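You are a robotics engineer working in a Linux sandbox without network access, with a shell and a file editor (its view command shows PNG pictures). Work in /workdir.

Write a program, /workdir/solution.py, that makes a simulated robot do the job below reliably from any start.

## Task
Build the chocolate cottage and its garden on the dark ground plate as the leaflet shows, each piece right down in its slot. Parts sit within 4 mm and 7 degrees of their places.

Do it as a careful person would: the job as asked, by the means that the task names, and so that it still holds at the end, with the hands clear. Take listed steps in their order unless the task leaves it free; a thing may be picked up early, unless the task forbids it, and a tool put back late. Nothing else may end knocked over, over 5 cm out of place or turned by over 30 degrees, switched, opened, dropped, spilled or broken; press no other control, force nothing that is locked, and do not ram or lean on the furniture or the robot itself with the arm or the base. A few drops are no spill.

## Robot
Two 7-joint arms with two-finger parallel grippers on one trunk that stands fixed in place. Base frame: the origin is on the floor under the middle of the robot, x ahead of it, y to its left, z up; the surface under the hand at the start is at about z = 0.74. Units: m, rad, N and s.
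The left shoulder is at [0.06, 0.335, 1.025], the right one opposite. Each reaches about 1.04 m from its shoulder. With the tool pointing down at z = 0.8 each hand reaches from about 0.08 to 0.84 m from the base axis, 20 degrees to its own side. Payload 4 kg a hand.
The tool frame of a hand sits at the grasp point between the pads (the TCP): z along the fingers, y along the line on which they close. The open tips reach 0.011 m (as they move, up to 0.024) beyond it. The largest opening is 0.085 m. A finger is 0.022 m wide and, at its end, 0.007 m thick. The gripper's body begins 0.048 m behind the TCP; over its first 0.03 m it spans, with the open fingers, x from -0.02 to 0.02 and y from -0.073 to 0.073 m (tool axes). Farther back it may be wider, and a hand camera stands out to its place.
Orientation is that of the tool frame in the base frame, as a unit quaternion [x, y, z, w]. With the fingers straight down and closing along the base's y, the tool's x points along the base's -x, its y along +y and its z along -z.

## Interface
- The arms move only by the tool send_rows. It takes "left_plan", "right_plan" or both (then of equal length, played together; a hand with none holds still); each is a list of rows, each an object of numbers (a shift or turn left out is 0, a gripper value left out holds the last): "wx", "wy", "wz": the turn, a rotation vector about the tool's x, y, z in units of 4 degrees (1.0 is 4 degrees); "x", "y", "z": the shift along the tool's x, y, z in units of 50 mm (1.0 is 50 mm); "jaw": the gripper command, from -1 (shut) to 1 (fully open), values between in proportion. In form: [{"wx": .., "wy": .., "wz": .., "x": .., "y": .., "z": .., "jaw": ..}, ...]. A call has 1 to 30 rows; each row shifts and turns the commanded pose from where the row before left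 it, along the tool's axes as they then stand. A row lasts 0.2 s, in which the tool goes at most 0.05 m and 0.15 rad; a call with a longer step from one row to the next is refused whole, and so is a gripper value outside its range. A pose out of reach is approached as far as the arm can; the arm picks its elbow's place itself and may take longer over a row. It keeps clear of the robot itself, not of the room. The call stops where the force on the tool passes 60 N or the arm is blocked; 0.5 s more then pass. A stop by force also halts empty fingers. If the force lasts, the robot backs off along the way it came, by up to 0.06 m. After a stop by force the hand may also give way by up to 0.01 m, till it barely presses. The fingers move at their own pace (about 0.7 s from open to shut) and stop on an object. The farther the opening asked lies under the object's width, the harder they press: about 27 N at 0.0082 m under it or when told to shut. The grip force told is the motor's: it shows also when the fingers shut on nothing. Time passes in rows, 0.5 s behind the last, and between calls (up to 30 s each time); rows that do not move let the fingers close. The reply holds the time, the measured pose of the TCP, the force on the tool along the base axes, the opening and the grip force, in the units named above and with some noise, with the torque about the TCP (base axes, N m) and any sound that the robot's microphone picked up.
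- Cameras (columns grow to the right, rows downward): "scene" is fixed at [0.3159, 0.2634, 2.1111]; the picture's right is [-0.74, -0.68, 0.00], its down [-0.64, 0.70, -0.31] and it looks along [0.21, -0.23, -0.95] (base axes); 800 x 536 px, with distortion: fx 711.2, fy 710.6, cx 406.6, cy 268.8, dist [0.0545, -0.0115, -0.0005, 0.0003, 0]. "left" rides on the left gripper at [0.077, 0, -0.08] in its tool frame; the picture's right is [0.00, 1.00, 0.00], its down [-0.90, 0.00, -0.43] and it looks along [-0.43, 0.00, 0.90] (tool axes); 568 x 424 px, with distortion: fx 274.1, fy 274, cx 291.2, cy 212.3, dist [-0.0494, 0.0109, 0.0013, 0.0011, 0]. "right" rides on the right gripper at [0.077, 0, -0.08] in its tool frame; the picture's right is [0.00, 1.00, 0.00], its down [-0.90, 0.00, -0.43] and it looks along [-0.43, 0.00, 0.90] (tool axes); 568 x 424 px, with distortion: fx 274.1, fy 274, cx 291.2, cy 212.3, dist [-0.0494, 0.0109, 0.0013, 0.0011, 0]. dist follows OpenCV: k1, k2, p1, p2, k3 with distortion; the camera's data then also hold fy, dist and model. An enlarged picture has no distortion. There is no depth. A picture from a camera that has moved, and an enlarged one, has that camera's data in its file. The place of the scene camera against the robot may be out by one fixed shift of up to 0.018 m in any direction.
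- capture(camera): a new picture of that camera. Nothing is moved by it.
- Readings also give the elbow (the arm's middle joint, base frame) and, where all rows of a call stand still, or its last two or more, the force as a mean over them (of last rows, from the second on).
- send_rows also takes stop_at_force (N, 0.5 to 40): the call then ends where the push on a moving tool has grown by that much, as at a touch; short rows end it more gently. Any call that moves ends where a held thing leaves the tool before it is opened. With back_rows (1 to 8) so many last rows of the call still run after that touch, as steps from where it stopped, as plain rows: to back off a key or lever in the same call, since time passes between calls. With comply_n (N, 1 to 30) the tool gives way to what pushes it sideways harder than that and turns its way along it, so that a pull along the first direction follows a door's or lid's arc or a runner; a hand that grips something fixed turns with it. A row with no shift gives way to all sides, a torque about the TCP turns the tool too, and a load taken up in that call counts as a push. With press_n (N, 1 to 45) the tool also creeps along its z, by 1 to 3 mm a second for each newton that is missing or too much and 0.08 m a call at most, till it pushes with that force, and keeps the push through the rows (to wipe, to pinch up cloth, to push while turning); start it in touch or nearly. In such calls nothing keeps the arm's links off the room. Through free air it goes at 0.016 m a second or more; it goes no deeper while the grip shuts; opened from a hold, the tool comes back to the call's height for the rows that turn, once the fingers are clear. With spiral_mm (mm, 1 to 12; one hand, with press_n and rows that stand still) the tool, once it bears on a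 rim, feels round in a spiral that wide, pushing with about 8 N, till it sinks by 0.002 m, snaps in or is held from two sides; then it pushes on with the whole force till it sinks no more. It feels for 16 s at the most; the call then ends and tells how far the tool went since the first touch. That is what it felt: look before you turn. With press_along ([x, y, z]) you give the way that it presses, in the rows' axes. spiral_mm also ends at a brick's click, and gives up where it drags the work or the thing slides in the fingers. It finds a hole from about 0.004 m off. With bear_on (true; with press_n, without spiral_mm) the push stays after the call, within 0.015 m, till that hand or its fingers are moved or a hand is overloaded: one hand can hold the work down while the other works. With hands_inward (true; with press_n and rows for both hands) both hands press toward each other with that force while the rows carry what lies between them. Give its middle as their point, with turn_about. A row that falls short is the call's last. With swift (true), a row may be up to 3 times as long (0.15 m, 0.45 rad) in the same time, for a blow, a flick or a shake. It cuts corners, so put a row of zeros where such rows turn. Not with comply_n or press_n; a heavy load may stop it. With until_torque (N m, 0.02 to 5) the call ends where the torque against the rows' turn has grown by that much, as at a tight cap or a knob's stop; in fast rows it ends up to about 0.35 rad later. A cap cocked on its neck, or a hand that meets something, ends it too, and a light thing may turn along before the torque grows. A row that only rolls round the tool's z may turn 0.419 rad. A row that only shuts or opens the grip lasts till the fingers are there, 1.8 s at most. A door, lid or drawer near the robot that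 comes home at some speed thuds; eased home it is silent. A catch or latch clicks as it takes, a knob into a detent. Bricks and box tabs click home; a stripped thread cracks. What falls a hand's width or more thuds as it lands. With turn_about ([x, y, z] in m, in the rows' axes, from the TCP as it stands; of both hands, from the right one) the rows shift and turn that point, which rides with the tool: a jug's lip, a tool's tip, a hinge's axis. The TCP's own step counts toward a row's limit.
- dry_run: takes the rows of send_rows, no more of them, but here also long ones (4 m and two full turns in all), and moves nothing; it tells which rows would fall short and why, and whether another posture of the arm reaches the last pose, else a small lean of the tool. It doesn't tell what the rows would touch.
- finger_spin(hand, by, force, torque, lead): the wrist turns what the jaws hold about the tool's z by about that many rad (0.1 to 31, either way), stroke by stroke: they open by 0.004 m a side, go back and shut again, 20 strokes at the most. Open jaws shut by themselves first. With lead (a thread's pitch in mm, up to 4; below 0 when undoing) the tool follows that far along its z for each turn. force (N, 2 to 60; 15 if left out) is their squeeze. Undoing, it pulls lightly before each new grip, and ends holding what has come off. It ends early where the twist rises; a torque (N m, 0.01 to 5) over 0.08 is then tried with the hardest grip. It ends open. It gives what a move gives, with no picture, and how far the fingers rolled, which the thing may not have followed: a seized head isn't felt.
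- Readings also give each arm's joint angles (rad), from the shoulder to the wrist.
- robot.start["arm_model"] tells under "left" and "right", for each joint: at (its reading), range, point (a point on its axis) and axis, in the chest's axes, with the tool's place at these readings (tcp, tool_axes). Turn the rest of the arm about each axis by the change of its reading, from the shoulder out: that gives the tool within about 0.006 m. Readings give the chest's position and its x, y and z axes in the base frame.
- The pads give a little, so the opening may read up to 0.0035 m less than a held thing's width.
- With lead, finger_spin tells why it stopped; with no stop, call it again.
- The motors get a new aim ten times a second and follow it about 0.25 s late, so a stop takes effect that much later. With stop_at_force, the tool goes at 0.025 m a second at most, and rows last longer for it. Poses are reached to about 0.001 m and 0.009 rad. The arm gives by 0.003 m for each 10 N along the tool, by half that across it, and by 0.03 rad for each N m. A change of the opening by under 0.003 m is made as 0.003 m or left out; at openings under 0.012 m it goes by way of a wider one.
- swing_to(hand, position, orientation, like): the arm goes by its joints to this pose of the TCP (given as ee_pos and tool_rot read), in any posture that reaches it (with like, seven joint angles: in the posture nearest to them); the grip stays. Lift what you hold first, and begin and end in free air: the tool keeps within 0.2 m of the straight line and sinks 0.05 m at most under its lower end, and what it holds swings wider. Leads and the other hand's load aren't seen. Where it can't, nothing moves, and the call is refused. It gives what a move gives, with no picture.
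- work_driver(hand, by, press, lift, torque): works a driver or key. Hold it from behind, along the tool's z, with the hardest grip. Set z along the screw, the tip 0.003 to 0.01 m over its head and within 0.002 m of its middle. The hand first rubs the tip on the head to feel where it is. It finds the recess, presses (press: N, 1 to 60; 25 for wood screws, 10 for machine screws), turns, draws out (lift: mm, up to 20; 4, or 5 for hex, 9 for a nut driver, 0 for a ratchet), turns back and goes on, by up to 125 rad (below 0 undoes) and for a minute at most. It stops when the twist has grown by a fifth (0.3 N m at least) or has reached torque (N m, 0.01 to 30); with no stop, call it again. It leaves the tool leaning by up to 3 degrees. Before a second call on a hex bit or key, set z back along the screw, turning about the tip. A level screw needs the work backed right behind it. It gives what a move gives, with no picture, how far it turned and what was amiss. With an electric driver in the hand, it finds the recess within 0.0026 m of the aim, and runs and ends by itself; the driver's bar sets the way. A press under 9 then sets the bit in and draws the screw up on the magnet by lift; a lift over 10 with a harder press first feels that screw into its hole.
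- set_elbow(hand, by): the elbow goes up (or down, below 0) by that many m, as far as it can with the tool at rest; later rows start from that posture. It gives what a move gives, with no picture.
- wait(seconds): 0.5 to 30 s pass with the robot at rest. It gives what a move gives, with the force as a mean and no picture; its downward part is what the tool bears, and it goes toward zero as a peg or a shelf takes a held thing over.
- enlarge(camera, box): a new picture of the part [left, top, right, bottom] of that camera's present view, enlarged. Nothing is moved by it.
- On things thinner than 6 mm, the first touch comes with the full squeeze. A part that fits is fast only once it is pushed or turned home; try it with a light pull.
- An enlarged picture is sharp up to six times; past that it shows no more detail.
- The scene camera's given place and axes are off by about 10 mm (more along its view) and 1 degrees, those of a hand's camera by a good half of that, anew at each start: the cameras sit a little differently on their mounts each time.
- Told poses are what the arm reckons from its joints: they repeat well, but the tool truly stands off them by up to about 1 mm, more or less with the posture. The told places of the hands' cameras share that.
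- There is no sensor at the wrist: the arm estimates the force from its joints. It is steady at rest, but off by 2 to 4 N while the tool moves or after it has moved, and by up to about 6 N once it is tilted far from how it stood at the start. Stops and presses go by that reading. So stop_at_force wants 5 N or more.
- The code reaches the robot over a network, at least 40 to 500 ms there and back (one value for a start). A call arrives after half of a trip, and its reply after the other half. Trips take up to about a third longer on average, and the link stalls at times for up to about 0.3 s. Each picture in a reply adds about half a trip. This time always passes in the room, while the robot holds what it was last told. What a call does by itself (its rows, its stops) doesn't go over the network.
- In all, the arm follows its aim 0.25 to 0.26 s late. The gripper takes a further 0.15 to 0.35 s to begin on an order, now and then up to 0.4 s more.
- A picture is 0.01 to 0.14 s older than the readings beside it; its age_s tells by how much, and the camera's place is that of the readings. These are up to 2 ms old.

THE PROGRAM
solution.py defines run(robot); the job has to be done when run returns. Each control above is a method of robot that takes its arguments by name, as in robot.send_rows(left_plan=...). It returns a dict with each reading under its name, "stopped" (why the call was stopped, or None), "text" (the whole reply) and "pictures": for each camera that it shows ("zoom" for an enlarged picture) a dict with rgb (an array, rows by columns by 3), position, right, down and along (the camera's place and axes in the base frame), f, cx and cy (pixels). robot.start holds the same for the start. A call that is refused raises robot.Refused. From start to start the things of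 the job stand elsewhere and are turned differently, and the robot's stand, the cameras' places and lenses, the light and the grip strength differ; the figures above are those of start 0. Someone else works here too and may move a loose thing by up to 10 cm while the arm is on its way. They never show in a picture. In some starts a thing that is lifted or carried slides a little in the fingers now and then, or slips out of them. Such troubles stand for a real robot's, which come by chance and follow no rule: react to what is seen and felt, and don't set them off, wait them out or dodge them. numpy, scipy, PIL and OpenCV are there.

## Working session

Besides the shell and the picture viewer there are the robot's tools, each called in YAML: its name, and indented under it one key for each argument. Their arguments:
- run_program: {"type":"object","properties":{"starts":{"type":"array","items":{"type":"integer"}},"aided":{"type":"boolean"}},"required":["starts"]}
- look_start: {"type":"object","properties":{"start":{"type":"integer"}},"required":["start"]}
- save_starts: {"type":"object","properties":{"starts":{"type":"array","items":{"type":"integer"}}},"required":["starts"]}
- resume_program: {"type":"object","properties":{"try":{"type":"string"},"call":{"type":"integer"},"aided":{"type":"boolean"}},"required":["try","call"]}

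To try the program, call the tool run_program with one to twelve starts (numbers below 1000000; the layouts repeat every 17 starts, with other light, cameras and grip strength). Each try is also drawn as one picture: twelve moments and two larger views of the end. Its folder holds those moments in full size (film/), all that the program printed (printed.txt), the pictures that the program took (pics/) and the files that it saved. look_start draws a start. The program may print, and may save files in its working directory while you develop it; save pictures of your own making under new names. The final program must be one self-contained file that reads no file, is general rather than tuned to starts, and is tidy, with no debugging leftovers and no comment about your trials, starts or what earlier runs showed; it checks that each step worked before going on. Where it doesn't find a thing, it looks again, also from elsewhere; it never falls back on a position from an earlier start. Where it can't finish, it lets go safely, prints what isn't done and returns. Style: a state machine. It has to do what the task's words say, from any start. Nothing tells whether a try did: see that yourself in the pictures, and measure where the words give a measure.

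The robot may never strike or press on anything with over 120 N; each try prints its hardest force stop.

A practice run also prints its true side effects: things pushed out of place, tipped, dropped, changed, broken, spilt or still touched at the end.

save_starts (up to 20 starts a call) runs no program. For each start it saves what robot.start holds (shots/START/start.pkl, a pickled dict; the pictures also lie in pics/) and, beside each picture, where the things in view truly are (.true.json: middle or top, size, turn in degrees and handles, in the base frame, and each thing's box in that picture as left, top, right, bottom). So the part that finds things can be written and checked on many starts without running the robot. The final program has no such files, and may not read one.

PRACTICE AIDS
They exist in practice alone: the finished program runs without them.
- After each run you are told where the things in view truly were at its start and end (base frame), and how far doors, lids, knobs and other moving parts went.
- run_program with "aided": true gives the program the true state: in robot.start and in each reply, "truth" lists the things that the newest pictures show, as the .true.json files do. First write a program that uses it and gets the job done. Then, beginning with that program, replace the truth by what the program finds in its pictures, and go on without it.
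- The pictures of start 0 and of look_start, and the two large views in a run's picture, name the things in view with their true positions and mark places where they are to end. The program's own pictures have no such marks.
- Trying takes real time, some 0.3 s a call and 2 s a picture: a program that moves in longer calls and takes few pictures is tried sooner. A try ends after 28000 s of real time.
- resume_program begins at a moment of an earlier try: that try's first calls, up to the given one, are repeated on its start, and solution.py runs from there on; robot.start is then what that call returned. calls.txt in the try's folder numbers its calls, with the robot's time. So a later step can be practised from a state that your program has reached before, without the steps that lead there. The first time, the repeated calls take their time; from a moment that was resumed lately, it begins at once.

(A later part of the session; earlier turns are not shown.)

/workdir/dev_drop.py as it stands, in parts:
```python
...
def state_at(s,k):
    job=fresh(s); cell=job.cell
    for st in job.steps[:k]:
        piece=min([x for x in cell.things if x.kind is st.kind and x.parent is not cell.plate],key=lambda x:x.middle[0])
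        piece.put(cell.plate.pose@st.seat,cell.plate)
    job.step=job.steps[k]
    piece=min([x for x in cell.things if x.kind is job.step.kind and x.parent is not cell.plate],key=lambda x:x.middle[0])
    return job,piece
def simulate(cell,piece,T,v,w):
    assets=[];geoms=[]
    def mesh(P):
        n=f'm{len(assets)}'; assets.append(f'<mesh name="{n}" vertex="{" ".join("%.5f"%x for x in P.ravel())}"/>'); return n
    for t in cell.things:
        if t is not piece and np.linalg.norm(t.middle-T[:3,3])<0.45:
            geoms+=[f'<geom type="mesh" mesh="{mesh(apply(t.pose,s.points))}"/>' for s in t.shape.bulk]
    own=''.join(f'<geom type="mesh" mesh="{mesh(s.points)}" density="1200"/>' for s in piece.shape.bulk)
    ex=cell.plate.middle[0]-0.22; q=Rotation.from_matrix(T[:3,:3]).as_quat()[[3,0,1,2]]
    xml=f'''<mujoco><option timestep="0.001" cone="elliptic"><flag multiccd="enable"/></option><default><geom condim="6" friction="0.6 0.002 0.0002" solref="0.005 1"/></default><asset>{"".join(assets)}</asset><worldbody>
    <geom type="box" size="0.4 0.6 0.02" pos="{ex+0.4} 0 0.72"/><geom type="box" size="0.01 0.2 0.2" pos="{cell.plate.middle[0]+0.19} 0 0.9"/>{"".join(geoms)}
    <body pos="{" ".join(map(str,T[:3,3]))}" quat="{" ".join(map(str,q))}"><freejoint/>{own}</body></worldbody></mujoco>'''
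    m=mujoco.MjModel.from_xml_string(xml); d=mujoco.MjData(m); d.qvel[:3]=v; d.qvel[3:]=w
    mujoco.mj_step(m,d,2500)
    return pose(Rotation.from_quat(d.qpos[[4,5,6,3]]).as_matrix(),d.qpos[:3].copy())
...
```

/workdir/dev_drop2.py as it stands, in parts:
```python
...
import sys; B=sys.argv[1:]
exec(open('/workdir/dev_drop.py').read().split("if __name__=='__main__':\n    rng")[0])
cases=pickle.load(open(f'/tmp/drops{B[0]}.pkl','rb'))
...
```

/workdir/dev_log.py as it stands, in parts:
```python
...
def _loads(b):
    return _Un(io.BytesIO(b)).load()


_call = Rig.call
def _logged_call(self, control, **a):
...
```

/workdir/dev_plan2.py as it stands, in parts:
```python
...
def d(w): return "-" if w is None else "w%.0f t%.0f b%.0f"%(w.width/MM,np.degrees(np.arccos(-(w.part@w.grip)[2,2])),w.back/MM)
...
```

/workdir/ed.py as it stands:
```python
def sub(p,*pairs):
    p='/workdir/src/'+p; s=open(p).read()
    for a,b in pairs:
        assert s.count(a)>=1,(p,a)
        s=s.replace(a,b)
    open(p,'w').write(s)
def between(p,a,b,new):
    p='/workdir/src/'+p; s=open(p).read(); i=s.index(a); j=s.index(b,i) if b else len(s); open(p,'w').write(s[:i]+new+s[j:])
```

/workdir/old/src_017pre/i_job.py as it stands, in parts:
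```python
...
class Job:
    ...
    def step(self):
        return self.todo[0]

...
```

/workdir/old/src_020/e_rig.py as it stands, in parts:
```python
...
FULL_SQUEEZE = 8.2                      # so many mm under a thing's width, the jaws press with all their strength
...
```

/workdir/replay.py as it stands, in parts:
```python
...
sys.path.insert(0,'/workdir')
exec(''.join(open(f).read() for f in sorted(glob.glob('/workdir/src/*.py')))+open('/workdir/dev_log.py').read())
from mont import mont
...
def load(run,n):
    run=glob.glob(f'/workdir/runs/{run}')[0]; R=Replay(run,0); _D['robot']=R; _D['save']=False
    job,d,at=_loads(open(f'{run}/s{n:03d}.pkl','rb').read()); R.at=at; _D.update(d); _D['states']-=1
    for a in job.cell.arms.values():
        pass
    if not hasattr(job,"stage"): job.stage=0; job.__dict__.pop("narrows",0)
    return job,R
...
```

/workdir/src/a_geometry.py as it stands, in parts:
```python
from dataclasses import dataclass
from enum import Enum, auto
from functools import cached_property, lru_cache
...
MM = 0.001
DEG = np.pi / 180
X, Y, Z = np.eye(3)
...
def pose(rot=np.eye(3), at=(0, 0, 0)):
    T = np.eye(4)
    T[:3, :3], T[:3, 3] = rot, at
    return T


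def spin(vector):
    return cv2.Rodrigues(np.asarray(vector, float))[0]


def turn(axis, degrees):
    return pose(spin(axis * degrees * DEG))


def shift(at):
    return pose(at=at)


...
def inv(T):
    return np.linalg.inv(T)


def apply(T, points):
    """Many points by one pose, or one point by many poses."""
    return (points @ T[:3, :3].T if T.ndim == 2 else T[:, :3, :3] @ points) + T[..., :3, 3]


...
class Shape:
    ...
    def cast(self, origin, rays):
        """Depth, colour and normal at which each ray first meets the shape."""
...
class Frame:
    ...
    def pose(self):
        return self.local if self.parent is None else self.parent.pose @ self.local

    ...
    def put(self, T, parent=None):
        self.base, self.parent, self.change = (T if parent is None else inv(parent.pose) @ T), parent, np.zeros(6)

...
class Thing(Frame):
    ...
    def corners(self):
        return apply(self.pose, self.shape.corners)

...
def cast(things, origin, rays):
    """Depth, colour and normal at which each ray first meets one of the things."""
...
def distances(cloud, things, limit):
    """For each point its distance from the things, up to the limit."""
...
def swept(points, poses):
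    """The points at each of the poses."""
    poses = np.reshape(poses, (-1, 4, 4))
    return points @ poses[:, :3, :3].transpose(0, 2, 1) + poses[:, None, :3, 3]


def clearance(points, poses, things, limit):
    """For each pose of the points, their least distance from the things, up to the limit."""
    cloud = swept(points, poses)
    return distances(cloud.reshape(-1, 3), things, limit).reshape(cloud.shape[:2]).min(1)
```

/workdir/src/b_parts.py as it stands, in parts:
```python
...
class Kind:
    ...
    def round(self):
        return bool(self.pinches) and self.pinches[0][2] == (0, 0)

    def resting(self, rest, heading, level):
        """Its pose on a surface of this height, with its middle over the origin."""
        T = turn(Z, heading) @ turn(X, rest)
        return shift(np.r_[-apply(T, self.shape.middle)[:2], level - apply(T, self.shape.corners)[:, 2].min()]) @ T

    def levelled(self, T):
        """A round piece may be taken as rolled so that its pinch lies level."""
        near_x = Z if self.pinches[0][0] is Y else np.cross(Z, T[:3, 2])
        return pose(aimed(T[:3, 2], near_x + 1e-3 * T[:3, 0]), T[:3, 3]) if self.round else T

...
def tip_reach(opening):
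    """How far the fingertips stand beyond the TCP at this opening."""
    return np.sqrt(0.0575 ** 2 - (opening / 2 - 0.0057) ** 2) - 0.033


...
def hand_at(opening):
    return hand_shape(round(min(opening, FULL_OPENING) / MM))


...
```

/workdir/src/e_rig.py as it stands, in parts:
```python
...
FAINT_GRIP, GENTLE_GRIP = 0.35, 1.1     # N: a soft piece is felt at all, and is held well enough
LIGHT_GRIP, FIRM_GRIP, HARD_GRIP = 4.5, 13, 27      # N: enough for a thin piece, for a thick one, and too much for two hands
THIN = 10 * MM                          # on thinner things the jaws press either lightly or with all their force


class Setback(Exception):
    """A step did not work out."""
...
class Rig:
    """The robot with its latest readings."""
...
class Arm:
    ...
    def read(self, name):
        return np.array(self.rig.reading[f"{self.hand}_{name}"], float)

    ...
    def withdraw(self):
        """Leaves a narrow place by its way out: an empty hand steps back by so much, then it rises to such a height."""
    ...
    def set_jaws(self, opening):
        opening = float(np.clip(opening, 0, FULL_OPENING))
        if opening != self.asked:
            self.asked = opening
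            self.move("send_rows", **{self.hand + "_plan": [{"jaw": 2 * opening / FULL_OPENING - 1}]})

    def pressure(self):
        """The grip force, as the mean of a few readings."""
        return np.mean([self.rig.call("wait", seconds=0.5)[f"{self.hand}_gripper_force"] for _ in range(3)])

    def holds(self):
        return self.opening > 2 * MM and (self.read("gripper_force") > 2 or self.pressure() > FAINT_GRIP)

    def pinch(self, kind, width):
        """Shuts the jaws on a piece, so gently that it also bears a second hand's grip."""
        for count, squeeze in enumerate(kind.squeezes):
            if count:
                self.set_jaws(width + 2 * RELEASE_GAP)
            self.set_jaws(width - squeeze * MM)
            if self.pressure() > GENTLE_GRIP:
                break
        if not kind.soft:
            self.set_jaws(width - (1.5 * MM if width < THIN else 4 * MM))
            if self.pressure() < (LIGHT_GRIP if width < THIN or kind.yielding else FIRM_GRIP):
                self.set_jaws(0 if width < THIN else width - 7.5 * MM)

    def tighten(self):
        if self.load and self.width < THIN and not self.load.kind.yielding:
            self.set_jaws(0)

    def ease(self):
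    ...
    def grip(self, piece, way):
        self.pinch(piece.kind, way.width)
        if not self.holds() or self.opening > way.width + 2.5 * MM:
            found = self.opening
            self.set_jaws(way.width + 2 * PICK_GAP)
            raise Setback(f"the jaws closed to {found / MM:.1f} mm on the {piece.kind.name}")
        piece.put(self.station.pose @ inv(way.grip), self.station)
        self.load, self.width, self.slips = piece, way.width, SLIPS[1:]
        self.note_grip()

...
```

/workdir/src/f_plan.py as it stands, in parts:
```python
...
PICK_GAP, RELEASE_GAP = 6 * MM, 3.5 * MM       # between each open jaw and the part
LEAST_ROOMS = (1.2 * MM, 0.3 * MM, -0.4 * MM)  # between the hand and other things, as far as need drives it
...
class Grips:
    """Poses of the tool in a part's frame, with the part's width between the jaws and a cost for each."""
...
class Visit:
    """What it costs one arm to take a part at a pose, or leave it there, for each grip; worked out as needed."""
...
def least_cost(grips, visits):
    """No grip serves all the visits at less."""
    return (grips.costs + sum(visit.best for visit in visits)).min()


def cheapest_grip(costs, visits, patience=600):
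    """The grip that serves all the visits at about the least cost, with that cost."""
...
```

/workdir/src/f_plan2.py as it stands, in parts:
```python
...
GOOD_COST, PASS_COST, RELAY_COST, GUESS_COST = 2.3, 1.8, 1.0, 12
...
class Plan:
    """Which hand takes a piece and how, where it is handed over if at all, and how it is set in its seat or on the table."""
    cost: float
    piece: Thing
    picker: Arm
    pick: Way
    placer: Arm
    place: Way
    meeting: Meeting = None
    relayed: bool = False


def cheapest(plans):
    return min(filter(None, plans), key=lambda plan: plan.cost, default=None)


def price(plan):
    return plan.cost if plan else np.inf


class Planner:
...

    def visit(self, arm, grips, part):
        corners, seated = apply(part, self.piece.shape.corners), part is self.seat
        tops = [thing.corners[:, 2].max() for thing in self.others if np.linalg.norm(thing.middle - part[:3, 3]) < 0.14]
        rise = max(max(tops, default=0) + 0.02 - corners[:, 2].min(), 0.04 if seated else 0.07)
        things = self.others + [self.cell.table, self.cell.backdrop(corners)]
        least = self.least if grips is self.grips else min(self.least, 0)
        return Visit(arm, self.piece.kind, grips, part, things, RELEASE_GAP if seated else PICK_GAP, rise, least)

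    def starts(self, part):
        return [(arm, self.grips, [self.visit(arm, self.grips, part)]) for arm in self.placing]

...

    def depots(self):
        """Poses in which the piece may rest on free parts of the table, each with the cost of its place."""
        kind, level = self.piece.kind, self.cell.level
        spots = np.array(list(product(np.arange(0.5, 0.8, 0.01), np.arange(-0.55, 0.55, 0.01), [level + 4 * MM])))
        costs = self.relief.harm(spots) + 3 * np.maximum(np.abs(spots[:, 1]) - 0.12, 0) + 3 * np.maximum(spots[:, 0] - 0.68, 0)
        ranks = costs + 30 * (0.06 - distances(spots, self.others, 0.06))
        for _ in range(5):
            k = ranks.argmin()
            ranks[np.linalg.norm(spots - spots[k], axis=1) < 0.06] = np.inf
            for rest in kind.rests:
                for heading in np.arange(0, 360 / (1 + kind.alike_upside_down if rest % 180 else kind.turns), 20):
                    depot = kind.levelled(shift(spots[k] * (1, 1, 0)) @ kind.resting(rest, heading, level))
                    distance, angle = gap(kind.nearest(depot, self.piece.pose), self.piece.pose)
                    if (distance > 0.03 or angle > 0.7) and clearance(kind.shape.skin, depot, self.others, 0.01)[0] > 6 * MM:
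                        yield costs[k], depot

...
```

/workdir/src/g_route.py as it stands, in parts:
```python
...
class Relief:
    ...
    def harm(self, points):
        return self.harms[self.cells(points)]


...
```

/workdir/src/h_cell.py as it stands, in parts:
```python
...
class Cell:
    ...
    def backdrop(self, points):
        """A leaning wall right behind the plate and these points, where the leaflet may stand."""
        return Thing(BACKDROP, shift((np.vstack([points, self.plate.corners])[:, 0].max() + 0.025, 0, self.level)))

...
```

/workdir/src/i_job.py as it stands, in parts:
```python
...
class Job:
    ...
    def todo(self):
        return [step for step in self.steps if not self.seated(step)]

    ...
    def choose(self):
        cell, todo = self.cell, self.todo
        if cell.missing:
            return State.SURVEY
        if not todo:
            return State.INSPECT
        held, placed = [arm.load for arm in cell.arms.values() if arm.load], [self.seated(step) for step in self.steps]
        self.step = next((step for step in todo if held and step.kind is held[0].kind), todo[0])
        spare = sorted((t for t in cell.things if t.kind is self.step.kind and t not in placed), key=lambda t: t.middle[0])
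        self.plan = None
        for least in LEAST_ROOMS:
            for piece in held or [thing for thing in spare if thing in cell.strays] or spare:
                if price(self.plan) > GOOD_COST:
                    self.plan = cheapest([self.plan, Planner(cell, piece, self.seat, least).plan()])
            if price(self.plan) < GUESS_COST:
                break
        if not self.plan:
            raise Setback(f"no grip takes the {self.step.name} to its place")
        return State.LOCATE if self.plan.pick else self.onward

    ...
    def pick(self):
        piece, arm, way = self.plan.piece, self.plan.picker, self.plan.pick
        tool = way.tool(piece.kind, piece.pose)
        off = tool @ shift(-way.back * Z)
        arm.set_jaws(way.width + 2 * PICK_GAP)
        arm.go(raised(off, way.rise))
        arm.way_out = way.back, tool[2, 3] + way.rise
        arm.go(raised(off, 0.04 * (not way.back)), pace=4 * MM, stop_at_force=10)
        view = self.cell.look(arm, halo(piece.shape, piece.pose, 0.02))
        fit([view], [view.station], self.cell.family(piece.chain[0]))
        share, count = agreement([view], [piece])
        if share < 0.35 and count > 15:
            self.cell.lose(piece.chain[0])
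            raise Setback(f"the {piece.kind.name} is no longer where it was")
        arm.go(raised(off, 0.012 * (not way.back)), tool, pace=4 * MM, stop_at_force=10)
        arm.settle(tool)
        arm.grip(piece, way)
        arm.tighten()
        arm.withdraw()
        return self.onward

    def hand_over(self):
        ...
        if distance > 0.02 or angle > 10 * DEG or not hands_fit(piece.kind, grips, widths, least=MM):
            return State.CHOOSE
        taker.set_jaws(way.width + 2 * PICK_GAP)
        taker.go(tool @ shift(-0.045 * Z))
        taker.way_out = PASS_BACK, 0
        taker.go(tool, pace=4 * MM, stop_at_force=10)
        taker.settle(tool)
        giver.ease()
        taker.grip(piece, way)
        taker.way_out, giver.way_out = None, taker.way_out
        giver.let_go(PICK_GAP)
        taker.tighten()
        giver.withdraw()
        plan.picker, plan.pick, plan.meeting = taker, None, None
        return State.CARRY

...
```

```bash
cd /workdir; grep -c "" /tmp/drop2.txt; grep "NONE\|floor" /tmp/drop2.txt | cut -c1-170; cat dev_plan2.py; cat src/c_arm.py
```

```text
170
17 14 back gable [795.23 119.16  12.44] tilt 92 NONE cpu 4
30 15 upper tree half [ 718.97 -160.47   67.26] tilt 9 NONE cpu 10
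35 13 front gable [810.55 161.07   4.  ] tilt 90 NONE cpu 1
40 15 right roof [ 736.88 -123.29   99.59] tilt 60 NONE cpu 4
42 10 chimney top [1211.77   14.36    8.92] tilt 90 NONE cpu 12
77 15 wafer roll [ 810.8  -464.83    5.45] tilt 90 NONE cpu 5
111 11 wafer roll [ 699.64 -116.95   22.45] tilt 90 NONE cpu 5
114 5 toadstool hat [646.17 -94.91  37.26] tilt 61 NONE cpu 14
130 9 lower tree half [658.06  17.59  20.  ] tilt 90 NONE cpu 0
131 10 toadstool hat [720.27 -13.46  26.25] tilt 0 NONE cpu 10
148 3 toadstool hat [768.49  19.69  26.25] tilt 0 NONE cpu 7
162 1 wafer roll [755.54 -73.98  49.96] tilt 121 NONE cpu 5
"""dev_plan2.py layouts...: plans every step offline"""
import glob,pickle,time,sys
src=open('/workdir/dev_plan.py').read().split("if __name__")[0].replace('[abcef]_*','*'); exec(src)
def fresh(s):
    class Rb: start=globals()['start'](s)
    job=Job(Rb); cell=job.cell; W=[t for t in layout(s) if t.parent is None]
    for r in list(cell.missing):
        t=[w for w in W if w.kind is r.kind][0]; W.remove(t); r.put(t.pose); cell.missing.remove(r)
    return job
def d(w): return "-" if w is None else "w%.0f t%.0f b%.0f"%(w.width/MM,np.degrees(np.arccos(-(w.part@w.grip)[2,2])),w.back/MM)
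if __name__=='__main__':
  for s in map(int,sys.argv[1:]):
    job=fresh(s); cell=job.cell; out=[]
    while job.todo:
        st=job.todo[0]; t=time.process_time()
        try:
            job.choose(); p=job.plan; piece=p.piece
            out.append(f"{st.name[:9]}:{p.cost:.1f}{p.picker.hand[0]}{p.placer.hand[0] if p.meeting else '~' if p.relayed else ''}"+(str(np.round((p.meeting or p.place).part[:3,3]*1000)) if p.meeting or p.relayed else '')+(f'({time.process_time()-t:.0f}s)' if time.process_time()-t>10 else ''))
        except Setback as e:
            out.append(f'{st.name}:NONE'); piece=[x for x in cell.things if x.kind is st.kind and x.parent is not cell.plate][0]
        piece.put(cell.plate.pose@st.seat,cell.plate)
    print(s,' '.join(out),flush=True)


# ---------------------------------------------------------------- the arms' kinematics

class Kinematics:
    """One arm, from the model in the start reading."""

    def __init__(self, hand, start):
        model = start["arm_model"][hand]
        chest = pose(np.array(start["chest axes"]).T, start["chest position"])
        self.side = SIDE[hand]
        self.at, self.limits = np.array(model["at"]), np.array(model["range"])
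        self.points, self.axes = apply(chest, np.array(model["point"])), unit(np.array(model["axis"]) @ chest[:3, :3].T)
        self.tool = chest @ pose(Rotation.from_matrix(np.array(model["tool_axes"]).T).as_matrix(), model["tcp"])
        self.shoulder = self.points[1]
        self.span = np.linalg.norm(np.diff(self.points[[1, 3, 5]], axis=0), axis=1).sum()
        self.cross = np.array([np.cross(np.eye(3), a) for a in self.axes])
        self.shunned = []
        self.resting = self.postures([pose(np.diag([-1.0, 1, -1]), (0.4, 0.4 * self.side, 1.02))])[0][1][0]

    def forward(self, q):
        """Tool poses, joint points and joint axes for a batch of postures."""
        q = np.atleast_2d(q) - self.at
        rot, offset = np.tile(np.eye(3), (len(q), 1, 1)), np.zeros((len(q), 3))
        points, axes = [], []
        for K, point, axis, angle in zip(self.cross, self.points, self.axes, q.T[:, :, None, None]):
            points.append(rot @ point + offset)
            axes.append(rot @ axis)
            rot = rot @ (np.eye(3) + np.sin(angle) * K + (1 - np.cos(angle)) * (K @ K))
            offset = points[-1] - rot @ point
        tools = np.tile(np.eye(4), (len(q), 1, 1))
        tools[:, :3, :3], tools[:, :3, 3] = rot @ self.tool[:3, :3], rot @ self.tool[:3, 3] + offset
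        return tools, np.stack(points, 1), np.stack(axes, 1)

    def spare_reach(self, tools):
        """By how much the wrist stays inside the arm's span at these tool poses."""
        wrists = tools[..., :3, 3] - WRIST_BACK * tools[..., :3, 2]
        return self.span - np.linalg.norm(wrists - self.shoulder, axis=-1)

    def solve(self, target, seeds, rounds=30):
        """The postures, one from each seed that gets there, with the tool at the target, or each at its own."""
        q = np.array(np.atleast_2d(seeds), float)
        for _ in range(rounds):
            tools, points, axes = self.forward(q)
            error = np.c_[target[..., :3, 3] - tools[:, :3, 3],
                          0.3 * Rotation.from_matrix(target[..., :3, :3] @ tools[:, :3, :3].transpose(0, 2, 1)).as_rotvec()]
            there = np.linalg.norm(error, axis=1) < 0.5 * MM
            if there.all():
                break
            J = np.concatenate([np.cross(axes, tools[:, None, :3, 3] - points), 0.3 * axes], axis=2)
            step = (J @ np.linalg.solve(J.transpose(0, 2, 1) @ J + 1e-4 * np.eye(6), error[:, :, None]))[..., 0]
            q += step / np.maximum(1, np.abs(step).max(1, keepdims=True) / 0.5)
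        return q[there]

    def strain(self, q):
        """How awkward each posture is; infinite at a joint's end, with the wrist flipped or with the elbow low."""
        q = np.atleast_2d(q)
        room = np.minimum(q - self.limits[:, 0], self.limits[:, 1] - q)
        elbow = self.forward(q)[1][:, 3] - self.shoulder
        cost = (np.maximum(0.6 - room, 0) ** 2).sum(1) * 4 + np.maximum(0.55 - q[:, 5], 0) ** 2 * 12
        cost += 4 * np.maximum(0.04 - self.side * elbow[:, 1], 0) + 3 * np.maximum(0.2 - elbow[:, 2], 0)
        cost += sum(1.2 * (np.abs(q - shunned).max(1) < 0.25) for shunned in self.shunned)
        return np.where((room.min(1) > 0.13) & (q[:, 5] > 0) & (elbow[:, 2] > -0.05), cost, np.inf)

    def postures(self, path):
        """Postures at the path's first pose from which the arm can follow it, the easiest first, with their strain."""
        seeds = [(out, 0.7, swivel, 1.3, roll, 1.1, wrist) for out, swivel in ((0.3, 0), (0, -0.6), (-0.3, -1.2))
                 for roll in (-0.6, 1.2) for wrist in (-2, 0, 2)]
        found = []
        starts = (self.solve(path[0], seeds) + np.pi) % (2 * np.pi) - np.pi
        starts = starts[np.unique(np.round(starts / 0.15), axis=0, return_index=True)[1]] if len(starts) else starts
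        for q in starts[np.argsort(self.strain(starts))][:6] if len(starts) else ():
            track = [q]
            for target in path[1:]:
                track += list(self.solve(target, track[-1]))
            strain = self.strain(np.array(track)).max()
            if len(track) == len(path) and np.isfinite(strain):
                found.append((strain, np.array(track)))
        return sorted(found, key=lambda entry: entry[0])

    def rest(self, wrist):
        """The posture in which the arm is out of the way, with this angle of its last joint."""
        return np.r_[self.resting[:6], np.clip(wrist, -2.4, 2.4)]

    def bones(self, q):
        """Points along the arm from the shoulder to the wrist, for a batch of postures."""
        joints = self.forward(q)[1][:, [1, 3, 5]]
        return np.vstack([(joints[:, :2] * (1 - share) + joints[:, 1:] * share).reshape(-1, 3) for share in np.linspace(0, 1, 8)])

    def limbs(self, q):
        """Upper arm, forearm and wrist as things."""
        tools, points, _ = self.forward(q)
        joints = list(points[0, [1, 3, 5]]) + [apply(tools[0], -0.24 * Z)]
        return [Thing(limb_shape(round(np.linalg.norm(b - a) / MM, -1)), pose(aimed(b - a, X + Y + Z), a))
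                for a, b in zip(joints, joints[1:])]
```

```bash
cd /workdir; python3 - <<'E'
from ed import *
sub('e_rig.py',
("self.set_jaws(0 if width < THIN else width - 7.5 * MM)","self.set_jaws(width - (FULL_SQUEEZE if width < THIN else 7.5 * MM))"),
("""        if self.load and self.width < THIN and not self.load.kind.yielding:
            self.set_jaws(0)
""","""        if self.load and self.width < THIN and not self.load.kind.yielding:
            self.set_jaws(self.width - FULL_SQUEEZE)
"""),
("THIN = 10 * MM                          # on thinner things the jaws press either lightly or with all their force\n",
 "THIN = 10 * MM                          # on thinner things the jaws press either lightly or with all their force\nFULL_SQUEEZE = 4.8 * MM                 # they do the latter when they are sent so far under the width\n"))
E
cat runs/024_start41/printed.txt | cut -c1-200; grep -n "def ease" -A5 src/e_rig.py; grep -n "BENCH *=" src/*.py; cat src/d_vision3.py
```

```text
gable ask 7.0: 8.2 6/6N | ask 4.0: 8.2 32/33N | ask 7.0: 8.2 31/30N
gable ask 2.0: 8.2 37/36N | ask 5.5: 8.2 37/36N
gable ask 6.2: 8.2 8/8N
gable ask 7.5: 8.2 3/3N | ask 4.4: 8.2 21/21N
gable ask 0.0: 8.2 44/44N | ask 6.0: 8.2 13/13N
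gable ask 0.0: 8.2 43/44N | ask 5.0: 8.2 15/15N
gable ask 7.0: 8.2 4/5N | ask 4.0: 8.2 32/33N | ask 7.0: 16.7 0/0N
gable ask 2.0: 8.2 37/37N | ask 5.5: 8.2 37/37N
gable ask 6.2: 8.2 7/8N
gable ask 7.5: 8.2 3/3N | ask 4.4: 8.2 31/31N
gable ask 0.0: 8.2 44/44N | ask 6.0: 8.2 7/13N
gable ask 0.0: 8.2 44/44N | ask 5.0: 8.2 16/16N
The back gable is in its place.
lower ask 5.0: 6.1 4/4N | ask 2.0: 4.4 41/40N | ask 5.0: 5.4 0/0N
lower ask 0.0: 4.4 40/40N | ask 3.5: 4.4 14/15N
lower ask 4.2: 4.4 6/6N
lower ask 5.5: 6.1 0/0N | ask 2.4: 4.4 0/40N
lower ask 0.0: 4.4 40/40N | ask 4.0: 4.4 10/10N
lower ask 0.0: 4.4 40/40N | ask 3.0: 4.4 19/19N
lower ask 5.0: 6.1 0/0N | ask 2.0: 4.4 40/39N | ask 5.0: 4.4 4/3N
lower ask 0.0: 4.4 40/40N | ask 3.5: 4.4 15/14N
lower ask 4.2: 4.4 7/7N
lower ask 5.5: 6.1 0/0N | ask 2.4: 4.4 0/40N
lower ask 0.0: 4.4 40/40N | ask 4.0: 4.4 10/10N
lower ask 0.0: 4.4 41/41N | ask 3.0: 4.4 18/19N
END t 390.3 calls 207 pics 31 cpu 18
181:    def ease(self):
182-        """Lessens a hard grip on a thin load to about a third."""
183-        if self.width < THIN and self.pressure() > HARD_GRIP:
184-            self.set_jaws(self.width - 2.5 * MM)
185-
186-    def grip(self, piece, way):
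src/d_vision2.py:5:BENCH = np.array([(0.42, -0.72), (1.06, 0.72)])


# ---------------------------------------------------------------- finding a fallen piece, however it lies

STRANGE = 17        # the unlikeness above which a pixel is taken to show something else altogether
BLURS = (0, 2, 5)   # a coarse search lets the evidence spread by so many pixels


class Evidence:
    """How much each pixel of a view speaks for a colour, against the one that the known things would show there."""

    def __init__(self, view, colours):
        self.f, self.centre, self.to_camera = view.f / 2, (view.centre - 0.5) / 2, inv(view.pose)
        self.size = view.size // 2
        seen = tones(cv2.resize(view.rgb[:2 * self.size[1], :2 * self.size[0]], self.size, interpolation=cv2.INTER_AREA))
        rays = view.rays(np.indices(self.size[::-1])[::-1].reshape(2, -1).T * 2 + 0.5)
        depth, expected, _ = (v.reshape(seen.shape[:2] + v.shape[1:]) for v in cast(view.things, view.pose[:3, 3], rays))
        self.depth = (depth.ravel() * (rays @ view.pose[:3, 2])).astype(np.float32)
        plain = ~np.isin(expected, [COLOUR_ID["black"], COLOUR_ID["robot"]])
        seen = seen - np.median((seen - tones(PALETTE)[expected])[plain if plain.any() else ~plain], axis=0)
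        usual, square = np.full(expected.shape, STRANGE, float), np.ones((3, 3), np.uint8)
        for colour in np.unique(expected):
            near = cv2.dilate((expected == colour).astype(np.uint8), square) > 0
            usual[near] = np.minimum(usual[near], unlikeness(seen[near], colour))
        mixed = cv2.morphologyEx(expected.astype(np.uint8), cv2.MORPH_GRADIENT, square) > 0
        self.gains = np.zeros((len(BLURS), len(PALETTE), usual.size), np.float32)
        for (level, blur), colour in product(enumerate(BLURS), colours):
            gain = np.minimum(np.tanh((usual - unlikeness(seen, colour)) / 4), ~mixed)
            for _ in range(2 * blur):
                gain = np.maximum(gain, cv2.dilate(np.where(gain > 0.1, gain, -1), square) - 1 / blur)
            self.gains[level, colour] = np.maximum(gain, -1 / (1 + blur)).ravel()

    def at(self, local, colours, level):
        """The gain at points in the camera's frame, and whether the view shows them at all."""
        depth = np.maximum(local[..., 2], 0.01)
        u, v = (np.rint(self.f * local[..., k] / depth + self.centre[k]).astype(int) for k in (0, 1))
        inside = (u >= 0) & (u < self.size[0]) & (v >= 0) & (v < self.size[1])
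        cells = np.where(inside, v * self.size[0] + u, 0)
        shown = inside & (depth < self.depth[cells] + 2 * MM)
        return self.gains[level, colours, cells] * shown, shown

    def score(self, poses, points, normals, colours, level):
        """For each pose of the speckle, the gain summed over the area that it would cover."""
        poses = (self.to_camera @ poses).astype(np.float32)
        local = swept(points.astype(np.float32), poses)
        facing = np.maximum(-(unit(poses[:, :3, 3])[:, None] @ poses[:, :3, :3])[:, 0] @ normals.T, 0)
        return (self.at(local, colours, level)[0] * facing).mean(1)


class Ground:
    """A box of space in which a piece is sought, with each place's distance from the known things."""

    def __init__(self, things, low, high, shape):
        self.low, self.high, self.step = low, high, max((high - low).max() / 130, MM)
        self.origin = low - shape.radius
        grid = np.mgrid[tuple(slice(a, b, self.step) for a, b in zip(self.origin, high + shape.radius))]
        self.room = distances(grid.reshape(3, -1).T, things, 0.025).reshape(grid.shape[1:])
        tips = shape.corners[ConvexHull(shape.corners).vertices]
        self.points = np.vstack([tips[::len(tips) // 30 + 1], shape.speckle[0][:90]])
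        self.centre = shape.skin.mean(0)

    def at(self, points):
        cells = np.clip(np.rint((points - self.origin) / self.step).astype(int), 0, np.array(self.room.shape) - 1)
        return self.room[cells[..., 0], cells[..., 1], cells[..., 2]]

    def unrest(self, poses):
        """For each pose, how far the piece is from resting: sunk into something, or unsupported on one side and in no slot."""
        cloud, angles = swept(self.points, poses), np.arange(6) * 60 * DEG
        room = self.at(cloud)
        ahead = (cloud - apply(poses, self.centre)[:, None])[..., :2] @ np.array([np.cos(angles), np.sin(angles)])
        unsupported = np.where(ahead > -3 * MM, room[..., None], 1).min(1).max(1) * (room != 0).all(1)
        return np.maximum(np.maximum(-2 * room.min(1), unsupported) - self.step, 0)


def jolted(poses, pivot, sizes, rng):
    """The poses, each shifted and turned about its pivot at random."""
    rots = Rotation.from_rotvec(rng.normal(0, sizes[1], (len(poses), 3))).as_matrix()
    out = poses.copy()
    out[:, :3, :3] = rots @ poses[:, :3, :3]
    out[:, :3, 3] += apply(poses, pivot) - apply(out, pivot) + rng.normal(0, sizes[0], (len(poses), 3))
    return out


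def likely_poses(views, kind, ground, hints):
    """Distinct poses at which the kind rests on the ground and explains the views' odd colours, the best first."""
    shape, rng = kind.shape, np.random.default_rng(0)
    points, normals, colours = shape.speckle
    evidence = [Evidence(view, np.unique(colours)) for view in views]

    def score(poses, count, size, level):
        middles = apply(poses, shape.middle)
        outside = np.linalg.norm(middles - np.clip(middles, ground.low, ground.high), axis=1)
        gains = np.sort([e.score(poses, points[:count], normals[:count], colours[:count], level) for e in evidence], axis=0)
        gains[-1] = np.minimum(gains[-1], 3 * gains[-2] + 0.03)      # one view alone does not tell how far a thing is
        belief = 1 / (1 + (ground.unrest(poses) / (4 * MM + size * shape.radius)) ** 2)
        return np.minimum(gains.mean(0), gains.mean(0) * belief) - 5 * outside

    def improve(poses, sizes, count, blur):
        for k, size in enumerate(sizes):
            level = round(blur * (1 - k / len(sizes)) ** 0.7)
            tries = np.concatenate([poses[:, None], jolted(np.repeat(poses, 23, axis=0), shape.middle, (
                size * shape.radius * 0.5, size), rng).reshape(-1, 23, 4, 4)], axis=1)
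            scores = score(tries.reshape(-1, 4, 4), count, size, level).reshape(len(poses), -1)
            poses = tries[np.arange(len(poses)), scores.argmax(1)]
        kept, cloud = [], swept(points[:60], poses)
        for k in np.argsort(-scores.max(1)):
            alike = swept(points[:60], poses[k] @ kind.symmetries)
            if all(np.linalg.norm(alike - cloud[j], axis=2).mean(1).min() > 0.15 * shape.radius for j in kept):
                kept.append(k)
        return poses[kept]

    def seeds(colour, level):
        """Poses that put a point of this colour where the views agree on it, the best first."""
        gains, shown = np.sum([e.at(apply(e.to_camera, spots), colour, 0) for e in evidence], axis=0)
        chosen = np.repeat(np.argsort(-gains / (shown + 1.5))[:1000], 12)
        poses, anchors = np.tile(np.eye(4), (len(chosen), 1, 1)), rng.choice(points[colours == colour], len(chosen))
        lying = Rotation.from_euler("xz", np.c_[rng.choice((0, 90, 180, 270), len(poses)), rng.uniform(0, 360, len(poses))], True)
        poses[:, :3, :3] = np.where(rng.random((len(poses), 1, 1)) < 0.6, lying.as_matrix(), Rotation.random(len(poses), rng).as_matrix())
        poses[:, :3, 3] = spots[chosen] - np.einsum("kij,kj->ki", poses[:, :3, :3], anchors)
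        return poses[np.argsort(-score(poses, 100, 0.3, level))[:50]]

    spots = rng.uniform(ground.low, ground.high, (1000000, 3))
    spots = spots[np.argsort(np.abs(ground.at(spots) - 0.01))[:200000]]
    poses = np.vstack([improve(seeds(colour, level), np.geomspace(0.3, 0.08, 10), 120, level)[:4]
                       for colour in np.unique(colours) if np.mean(colours == colour) > 0.15 for level in (0, 2)])
    flips = [shift(shape.middle) @ turn(axis, degrees) @ shift(-shape.middle) for axis in (X, Y, Z) for degrees in (90, 180, 270)]
    poses = improve(np.array(hints + [T @ flip for T in poses for flip in [np.eye(4)] + flips]), np.geomspace(0.2, 0.04, 10), 200, 1)[:14]
    poses = improve(poses, np.geomspace(0.08, 0.015, 16), 500, 0)
    return list(zip(score(poses, 500, 0, 0), poses))
```

```bash
cd /workdir; python3 - <<'E'
from ed import *
between('e_rig.py',"    def pinch(self, kind, width):","        if not self.holds() or self.opening > way.width",
'''    def pinch(self, kind, width, shared):
        """Shuts the jaws on a piece; gently if it could be marked, or while the other hand holds it too."""
        if kind.soft:
            for count, squeeze in enumerate(kind.squeezes):
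                if count:
                    self.set_jaws(width + 2 * RELEASE_GAP)
                self.set_jaws(width - squeeze * MM)
                if self.pressure() > GENTLE_GRIP:
                    break
        elif width < THIN and not (shared or kind.yielding):
            self.set_jaws(0)
        else:
            self.set_jaws(width - (LIGHT_SQUEEZE if width < THIN else 4 * MM))
            if self.pressure() < (LIGHT_GRIP if width < THIN or kind.yielding else FIRM_GRIP):
                self.set_jaws(self.asked - JAW_STEP)

    def tighten(self):
        if self.width < THIN and not self.load.kind.yielding and self.pressure() < FIRM_GRIP:
            self.set_jaws(self.width - LIGHT_SQUEEZE - JAW_STEP)

    def ease(self):
        """Lessens the hardest grip to about a third."""
        if not self.asked and self.pressure() > HARD_GRIP:
            self.set_jaws(self.width - 2.5 * MM)

    def grip(self, piece, way, shared=False):
        self.pinch(piece.kind, way.width, shared)
''')
sub('e_rig.py',("FULL_SQUEEZE = 4.8 * MM                 # they do the latter when they are sent so far under the width\n",
 "LIGHT_SQUEEZE = 1.5 * MM                # for a light grip they are sent so far under the width\nJAW_STEP = 3.3 * MM                     # by less than this they cannot be tightened\n"))
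sub('i_job.py',("        arm.grip(piece, way)\n        arm.tighten()\n","        arm.grip(piece, way)\n"),("        taker.grip(piece, way)\n","        taker.grip(piece, way, shared=True)\n"),("            arm.tighten()\n            arm.withdraw()\n","            arm.withdraw()\n"))

# ---- shove
sub('f_plan2.py',
("""    meeting: Meeting = None
    relayed: bool = False
""","""    meeting: Meeting = None
    relayed: bool = False
    pushed: np.ndarray = None       # if the hand only pushes the piece, the pose that this should bring it to
"""),
("""    def depots(self):
        \"\"\"Poses in which the piece may rest on free parts of the table, each with the cost of its place.\"\"\"
        kind, level = self.piece.kind, self.cell.level
        spots = np.array(list(product(np.arange(0.5, 0.8, 0.01), np.arange(-0.55, 0.55, 0.01), [level + 4 * MM])))
        costs = self.relief.harm(spots) + 3 * np.maximum(np.abs(spots[:, 1]) - 0.12, 0) + 3 * np.maximum(spots[:, 0] - 0.68, 0)
        ranks = costs + 30 * (0.06 - distances(spots, self.others, 0.06))
""","""    def remoteness(self, spots):
        return self.relief.harm(spots) + 3 * np.maximum(np.abs(spots[..., 1]) - 0.12, 0) + 3 * np.maximum(spots[..., 0] - 0.68, 0)

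    def depots(self):
        \"\"\"Poses in which the piece may rest on free parts of the table, each with the cost of its place.\"\"\"
        kind, level = self.piece.kind, self.cell.level
        spots = np.array(list(product(np.arange(0.5, 0.8, 0.01), np.arange(-0.55, 0.55, 0.01), [level + 4 * MM])))
        costs = self.remoteness(spots)
        ranks = costs + 30 * (0.06 - distances(spots, self.others, 0.06))
"""))
open('src/f_plan3.py','w').write('''

# ---------------------------------------------------------------- pushing a piece that cannot be gripped as it lies

PUSH_STEP, PUSH_GAP = 18 * MM, 4 * MM
LEANS = np.array([turn(Z, way) @ turn(Y, tilt) @ turn(Z, roll - way) @ turn(X, 180) for tilt in (0, 15, 30, 45, 58)
                  for way in range(0, 360, 30 if tilt else 360) for roll in range(0, 360, 90)])


class Push:
    """A straight push of the shut hand along a heading, aside from the piece's middle by a share of its half width."""

    def __init__(self, piece, heading, aside):
        frame = shift(apply(piece.pose, piece.shape.skin.mean(0))) @ turn(Z, heading)
        points = apply(inv(frame) @ piece.pose, piece.shape.skin)
        self.piece, self.heading, self.inertia = piece, frame[:3, 0], 0.8 * (points[:, :2] ** 2).sum(1).mean()
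        self.offset = aside * (np.sign(aside) * points[:, 1]).max()
        self.frame, self.lane = frame @ shift(self.offset * Y), points[np.abs(points[:, 1] - self.offset) < 9 * MM]

    def course(self, steps):
        """The piece's poses, thrice for each step, as it slides and turns ahead of the fingers."""
        T, lever, poses = self.piece.pose, self.frame[:3, :3] @ (self.lane[:, 0].min(), self.offset, 0), []
        for _ in range(3 * steps):
            centre, across = apply(T, self.piece.shape.skin.mean(0)), np.cross(Z, lever)
            angle = across @ self.heading * PUSH_STEP / 3 / (self.inertia + lever @ lever)
            T = shift(centre + self.heading * PUSH_STEP / 3 - angle * across) @ pose(spin(Z * angle)) @ shift(-centre) @ T
            lever = spin(Z * angle) @ lever
            poses.append(T)
        return poses

    @cached_property
    def grips(self):
        """Tool poses with the fingertips just behind the piece, the lower the better."""
        skin = hand_at(0).skin
        tips = swept(skin[skin[:, 2] > tip_reach(0) - 0.03], LEANS)
        bottom, lowest = tips[..., 2].min(1), apply(inv(self.frame), self.piece.corners)[:, 2].min()
        side = np.average(tips[..., 1], axis=1, weights=tips[..., 2] < bottom[:, None] + 4 * MM)
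        tools, costs, top = [], [], self.lane[:, 2].max()
        for height in np.arange(lowest + 1.6 * MM, min(top - 2 * MM, lowest + 0.035), 2 * MM):
            front = np.where(tips[..., 2] < bottom[:, None] + top - height + 2 * MM, tips[..., 0], -1).max(1)
            behind = self.lane[self.lane[:, 2] > height - MM, 0].min() - PUSH_GAP - front
            tools += [shift(at) @ lean for at, lean in zip(np.c_[behind, -side, height - bottom], LEANS)]
            costs += [40 * (height - lowest)] * len(LEANS)
        return Grips(inv(self.piece.pose) @ self.frame @ np.reshape(tools, (-1, 4, 4)), np.zeros(len(costs)), np.array(costs))


class Pusher(Planner):
    """Finds a push after which the piece can be gripped, or at least lies more freely."""

    def plan(self, rng):
        """Chance has a part in the choice, so that a push that did nothing is not tried over and over."""
        options, best = list(self.options(rng)), None
        for count, (bound, site, rest, push, steps) in enumerate(sorted(options, key=lambda option: option[0])):
            if bound + 0.05 * count >= price(best):
                break
            picking = min([GUESS_COST] + [cheapest_grip(grips.costs, visits, 200)[0] for _, grips, visits in self.starts(rest)])
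            for arm in self.placing if site + picking < price(best) else ():
                visits = self.visits(arm, push, steps)
                cost, g = cheapest_grip(push.grips.costs * len(visits), visits, 300)
                if g is not None:
                    plan = Plan(site + picking + cost / len(visits) / 2, self.piece, arm, visits[0].way(g), arm, visits[-1].way(g))
                    plan.pushed, best = rest, cheapest([best, plan])
        return best

    def options(self, rng):
        """Pushes that keep the piece off the other things: the least cost, that of the new place, the new pose, the push, its steps."""
        piece, kind = self.piece, self.piece.kind
        around = self.others + [self.cell.backdrop(piece.corners)]
        least = min(clearance(kind.shape.skin, piece.pose, around, MM)[0], 0) - MM
        for heading, aside in product(np.arange(0, 360, 22.5), (0, -0.75, 0.75)):
            push = Push(piece, heading, aside)
            course = push.course(4) if len(push.lane) and len(push.grips.costs) else []
            for steps in range(1, len(course) // 3 + 1):
                if clearance(kind.shape.skin, course[3 * steps - 3:3 * steps], around, MM).min() < least:
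                    break
                rest = self.settled(course[3 * steps - 1])
                cloud, standing_ = apply(rest, kind.shape.skin), [thing for thing in self.others if thing.kind.pinches]
                site = self.remoteness(cloud).mean() + 40 * (0.05 - distances(cloud, standing_, 0.05).min()) + rng.random()
                site += 100 * (0.015 - distances(cloud + 2 * MM * Z, self.others, 0.015).min())
                picking = min([GUESS_COST] + [least_cost(grips, visits) for _, grips, visits in self.starts(rest)])
                yield site + picking, site, rest, push, steps

    def settled(self, T):
        """The pose nearest to this one in which the piece rests on what lies under its middle."""
        kind, middle = self.piece.kind, apply(T, self.piece.shape.middle)
        bases = [thing for thing in self.others if not thing.kind.pinches] + [self.cell.table]
        floor = self.cell.floor - cast(bases, np.r_[middle[:2], self.cell.floor], -Z[None])[0][0]
        rest, level = max(((rest, alike @ turn(X, -rest)) for rest in kind.rests for alike in T @ kind.symmetries),
                          key=lambda option: option[1][2, 2])
        return kind.levelled(shift(middle * (1, 1, 0)) @ kind.resting(rest, np.arctan2(level[1, 0], level[0, 0]) / DEG, floor))

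    def visits(self, arm, push, steps):
        """The hand's visits along the push."""
        kind, part = replace(self.piece.kind, turns=1, alike_upside_down=False), self.piece.pose
        things = self.others + [self.cell.table, self.cell.backdrop(self.piece.corners)]
        return [Visit(arm, kind, push.grips, shift(push.heading * PUSH_STEP * k) @ part, things, 0, self.rise(part, 0.07), self.least)
                for k in range(steps + 1)]
''')
sub('a_geometry.py',("from dataclasses import dataclass\n","from dataclasses import dataclass, replace\n"))
between('f_plan2.py',"    def visit(self, arm, grips, part):","    def starts(self, part):",
'''    def rise(self, part, least):
        """How far the piece has to rise from this pose to be above what stands near."""
        tops = [thing.corners[:, 2].max() for thing in self.others if np.linalg.norm(thing.middle - part[:3, 3]) < 0.14]
        return max(max(tops, default=0) + 0.02 - apply(part, self.piece.shape.corners)[:, 2].min(), least)

    def visit(self, arm, grips, part):
        gap_, rise = (RELEASE_GAP, self.rise(part, 0.04)) if part is self.seat else (PICK_GAP, self.rise(part, 0.07))
        things = self.others + [self.cell.table, self.cell.backdrop(apply(part, self.piece.shape.corners))]
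        return Visit(arm, self.piece.kind, grips, part, things, gap_, rise, self.least if grips is self.grips else min(self.least, 0))

''')
E
cat > dev_push.py <<'E'
"""dev_push.py cases...: pushes simulated on my own models; a case is a drop number or RUN:STATE"""
import sys; B=sys.argv[1:]
exec(open('/workdir/dev_drop.py').read().split("if __name__=='__main__':\n    rng")[0])
cases=pickle.load(open('/tmp/drops1.pkl','rb'))
def push_sim(cell,piece,A,E,rng):
    assets=[]
    def mesh(P):
        n=f'm{len(assets)}'; assets.append(f'<mesh name="{n}" vertex="{" ".join("%.5f"%x for x in P.ravel())}"/>'); return n
    geoms=[f'<geom type="mesh" mesh="{mesh(apply(t.pose,s.points))}"/>' for t in cell.things if t is not piece and np.linalg.norm(t.middle-piece.middle)<0.3 for s in t.shape.bulk]
    own=''.join(f'<geom type="mesh" mesh="{mesh(s.points)}" density="1200"/>' for s in piece.shape.bulk)
    A=shift(rng.normal(0,0.0006,3))@A
    fing=''.join(f'<geom type="mesh" friction="1 0.002 0.0002" mesh="{mesh(apply(A,s.points))}" mass="0.2"/>' for s in hand_at(0).solids[:4])
    T=piece.pose; q=Rotation.from_matrix(T[:3,:3]).as_quat()[[3,0,1,2]]; way=E[:3,3]-A[:3,3]; way[2]=0; L=np.linalg.norm(way)
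    xml=f'''<mujoco><option timestep="0.001" cone="elliptic" integrator="implicitfast"><flag multiccd="enable"/></option><default><geom condim="6" friction="0.6 0.002 0.0002" solref="0.005 1"/></default><asset>{"".join(assets)}</asset><worldbody>
    <geom type="box" size="0.5 0.7 0.02" pos="0.95 0 {cell.level-0.02}"/>{"".join(geoms)}
    <body pos="{" ".join(map(str,T[:3,3]))}" quat="{" ".join(map(str,q))}"><freejoint/>{own}</body>
    <body><joint name="j" type="slide" axis="{way[0]} {way[1]} 0" damping="100"/>{fing}</body></worldbody><actuator><position joint="j" kp="5000"/></actuator></mujoco>'''
    m=mujoco.MjModel.from_xml_string(xml); dd=mujoco.MjData(m); mujoco.mj_step(m,dd,500); stop=''
    for s in np.arange(0,L,0.0002):
        dd.ctrl[0]=s; mujoco.mj_step(m,dd,10)
        if dd.actuator_force[0]>9: stop=' STOP%.0f'%(s*1000); break
    dd.ctrl[0]=s-0.006; mujoco.mj_step(m,dd,1500)
    return pose(Rotation.from_quat(dd.qpos[[4,5,6,3]]).as_matrix(),dd.qpos[:3].copy()),stop
def text(piece,T): return '%s t%.0f y%.0f'%(np.round(apply(T,piece.shape.middle)*1000-(0,0,740)),np.degrees(np.arccos(np.clip(T[2,2],-1,1))),np.degrees(np.arctan2(T[1,0],T[0,0])))
for c in B:
    if ':' in c:
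        exec(open('/workdir/dev_log.py').read().split("_call = Rig.call")[0]); run,n=c.split(':'); job=_loads(open(f'/workdir/runs/{run}/s{int(n):03d}.pkl','rb').read())[0]; cell=job.cell
        job.step=job.todo[0]; piece=[t for t in cell.strays if t.kind is job.step.kind][0]
    else:
        s,k,where,T,E=cases[int(c)]; job,piece=state_at(s,k); cell=job.cell; piece.put(piece.kind.levelled(E)); cell.strays.add(piece)
    rng=np.random.default_rng(1); print('##',c,job.step.name,text(piece,piece.pose),flush=True)
    for tries in range(6):
        t=time.process_time(); job.tries=tries
        try: job.choose()
        except Setback: print('   NONE cpu %.0f'%(time.process_time()-t),flush=True); break
        p=job.plan
        if p.pushed is None:
            print(f"   PLAN {p.cost:.1f} {p.picker.hand[0]} {d(p.pick)} {p.placer.hand[0]} {d(p.place)}{' RELAY' if p.relayed else ''} cpu {time.process_time()-t:.0f}",flush=True); break
        A_,E_=p.pick.part@p.pick.grip,p.place.part@p.place.grip; T,stop=push_sim(cell,piece,A_,E_,rng); piece.put(piece.kind.levelled(T))
        print(f"   push {p.cost:.1f} {p.picker.hand[0]} {d(p.pick)} by {np.round((E_-A_)[:2,3]*1000)} z {(apply(A_,hand_at(0).skin)[:,2].min()-cell.level)*1000:.1f} expect {text(piece,p.pushed)} got {text(piece,T)}{stop} cpu {time.process_time()-t:.0f}",flush=True)
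E
python3 - <<'E'
from ed import *
sub('i_job.py',
("""        self.plan = None
        for least in LEAST_ROOMS:
            for piece in held or [thing for thing in spare if thing in cell.strays] or spare:
""","""        pieces, self.plan = held or [thing for thing in spare if thing in cell.strays] or spare, None
        for least in LEAST_ROOMS:
            for piece in pieces:
"""),
("""        if not self.plan:
            raise Setback(f"no grip takes""","""        for least in () if held else LEAST_ROOMS[:2]:
            self.plan = self.plan or Pusher(cell, pieces[0], self.seat, least).plan(np.random.default_rng(self.tries))
        if not self.plan:
            raise Setback(f"no grip takes"""))
E
export OMP_NUM_THREADS=1; (timeout 560 python3 dev_push.py 026_start51:40 > /tmp/a.txt 2>&1 &  timeout 560 python3 dev_push.py 026_start56:131 > /tmp/b.txt 2>&1; wait); cat /tmp/a.txt /tmp/b.txt
```

```text
## 026_start51:40 left wall [842.  40.  16.] t69 y-87
   push 8.2 l w0 t45 b0 by [51. 51.] z 11.9 expect [856.  69.   5.] t90 y-31 got [852.  60.   8.] t84 y-73 cpu 12
   push 7.4 l w0 t45 b0 by [51. 51.] z 5.6 expect [866.  92.   5.] t90 y-22 got [850.  73.   8.] t84 y-52 cpu 15
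   PLAN 9.5 l w63 t45 b0 r w8 t15 b0 cpu 9
## 026_start56:131 lower tree half [ 759. -126.   13.] t103 y-70
   push 6.0 r w0 t30 b0 by [72.  0.] z 21.1 expect [ 792. -104.    2.] t90 y167 got [ 766. -124.   12.] t101 y-65 cpu 9
   push 5.0 r w0 t58 b0 by [ 21. -50.] z 15.6 expect [ 787. -174.    2.] t90 y115 got [ 773. -134.    5.] t93 y-56 cpu 7
   push 4.4 r w0 t45 b0 by [ 21. -50.] z 5.6 expect [ 794. -184.    2.] t90 y124 got [ 780. -147.    2.] t90 y-51 cpu 8
   push 3.7 r w0 t30 b0 by [  0. -54.] z 3.6 expect [ 780. -201.    2.] t90 y129 got [ 776. -188.    2.] t90 y-70 cpu 9
   PLAN 19.8 r w28 t15 b0 r w28 t15 b0 RELAY cpu 19
```

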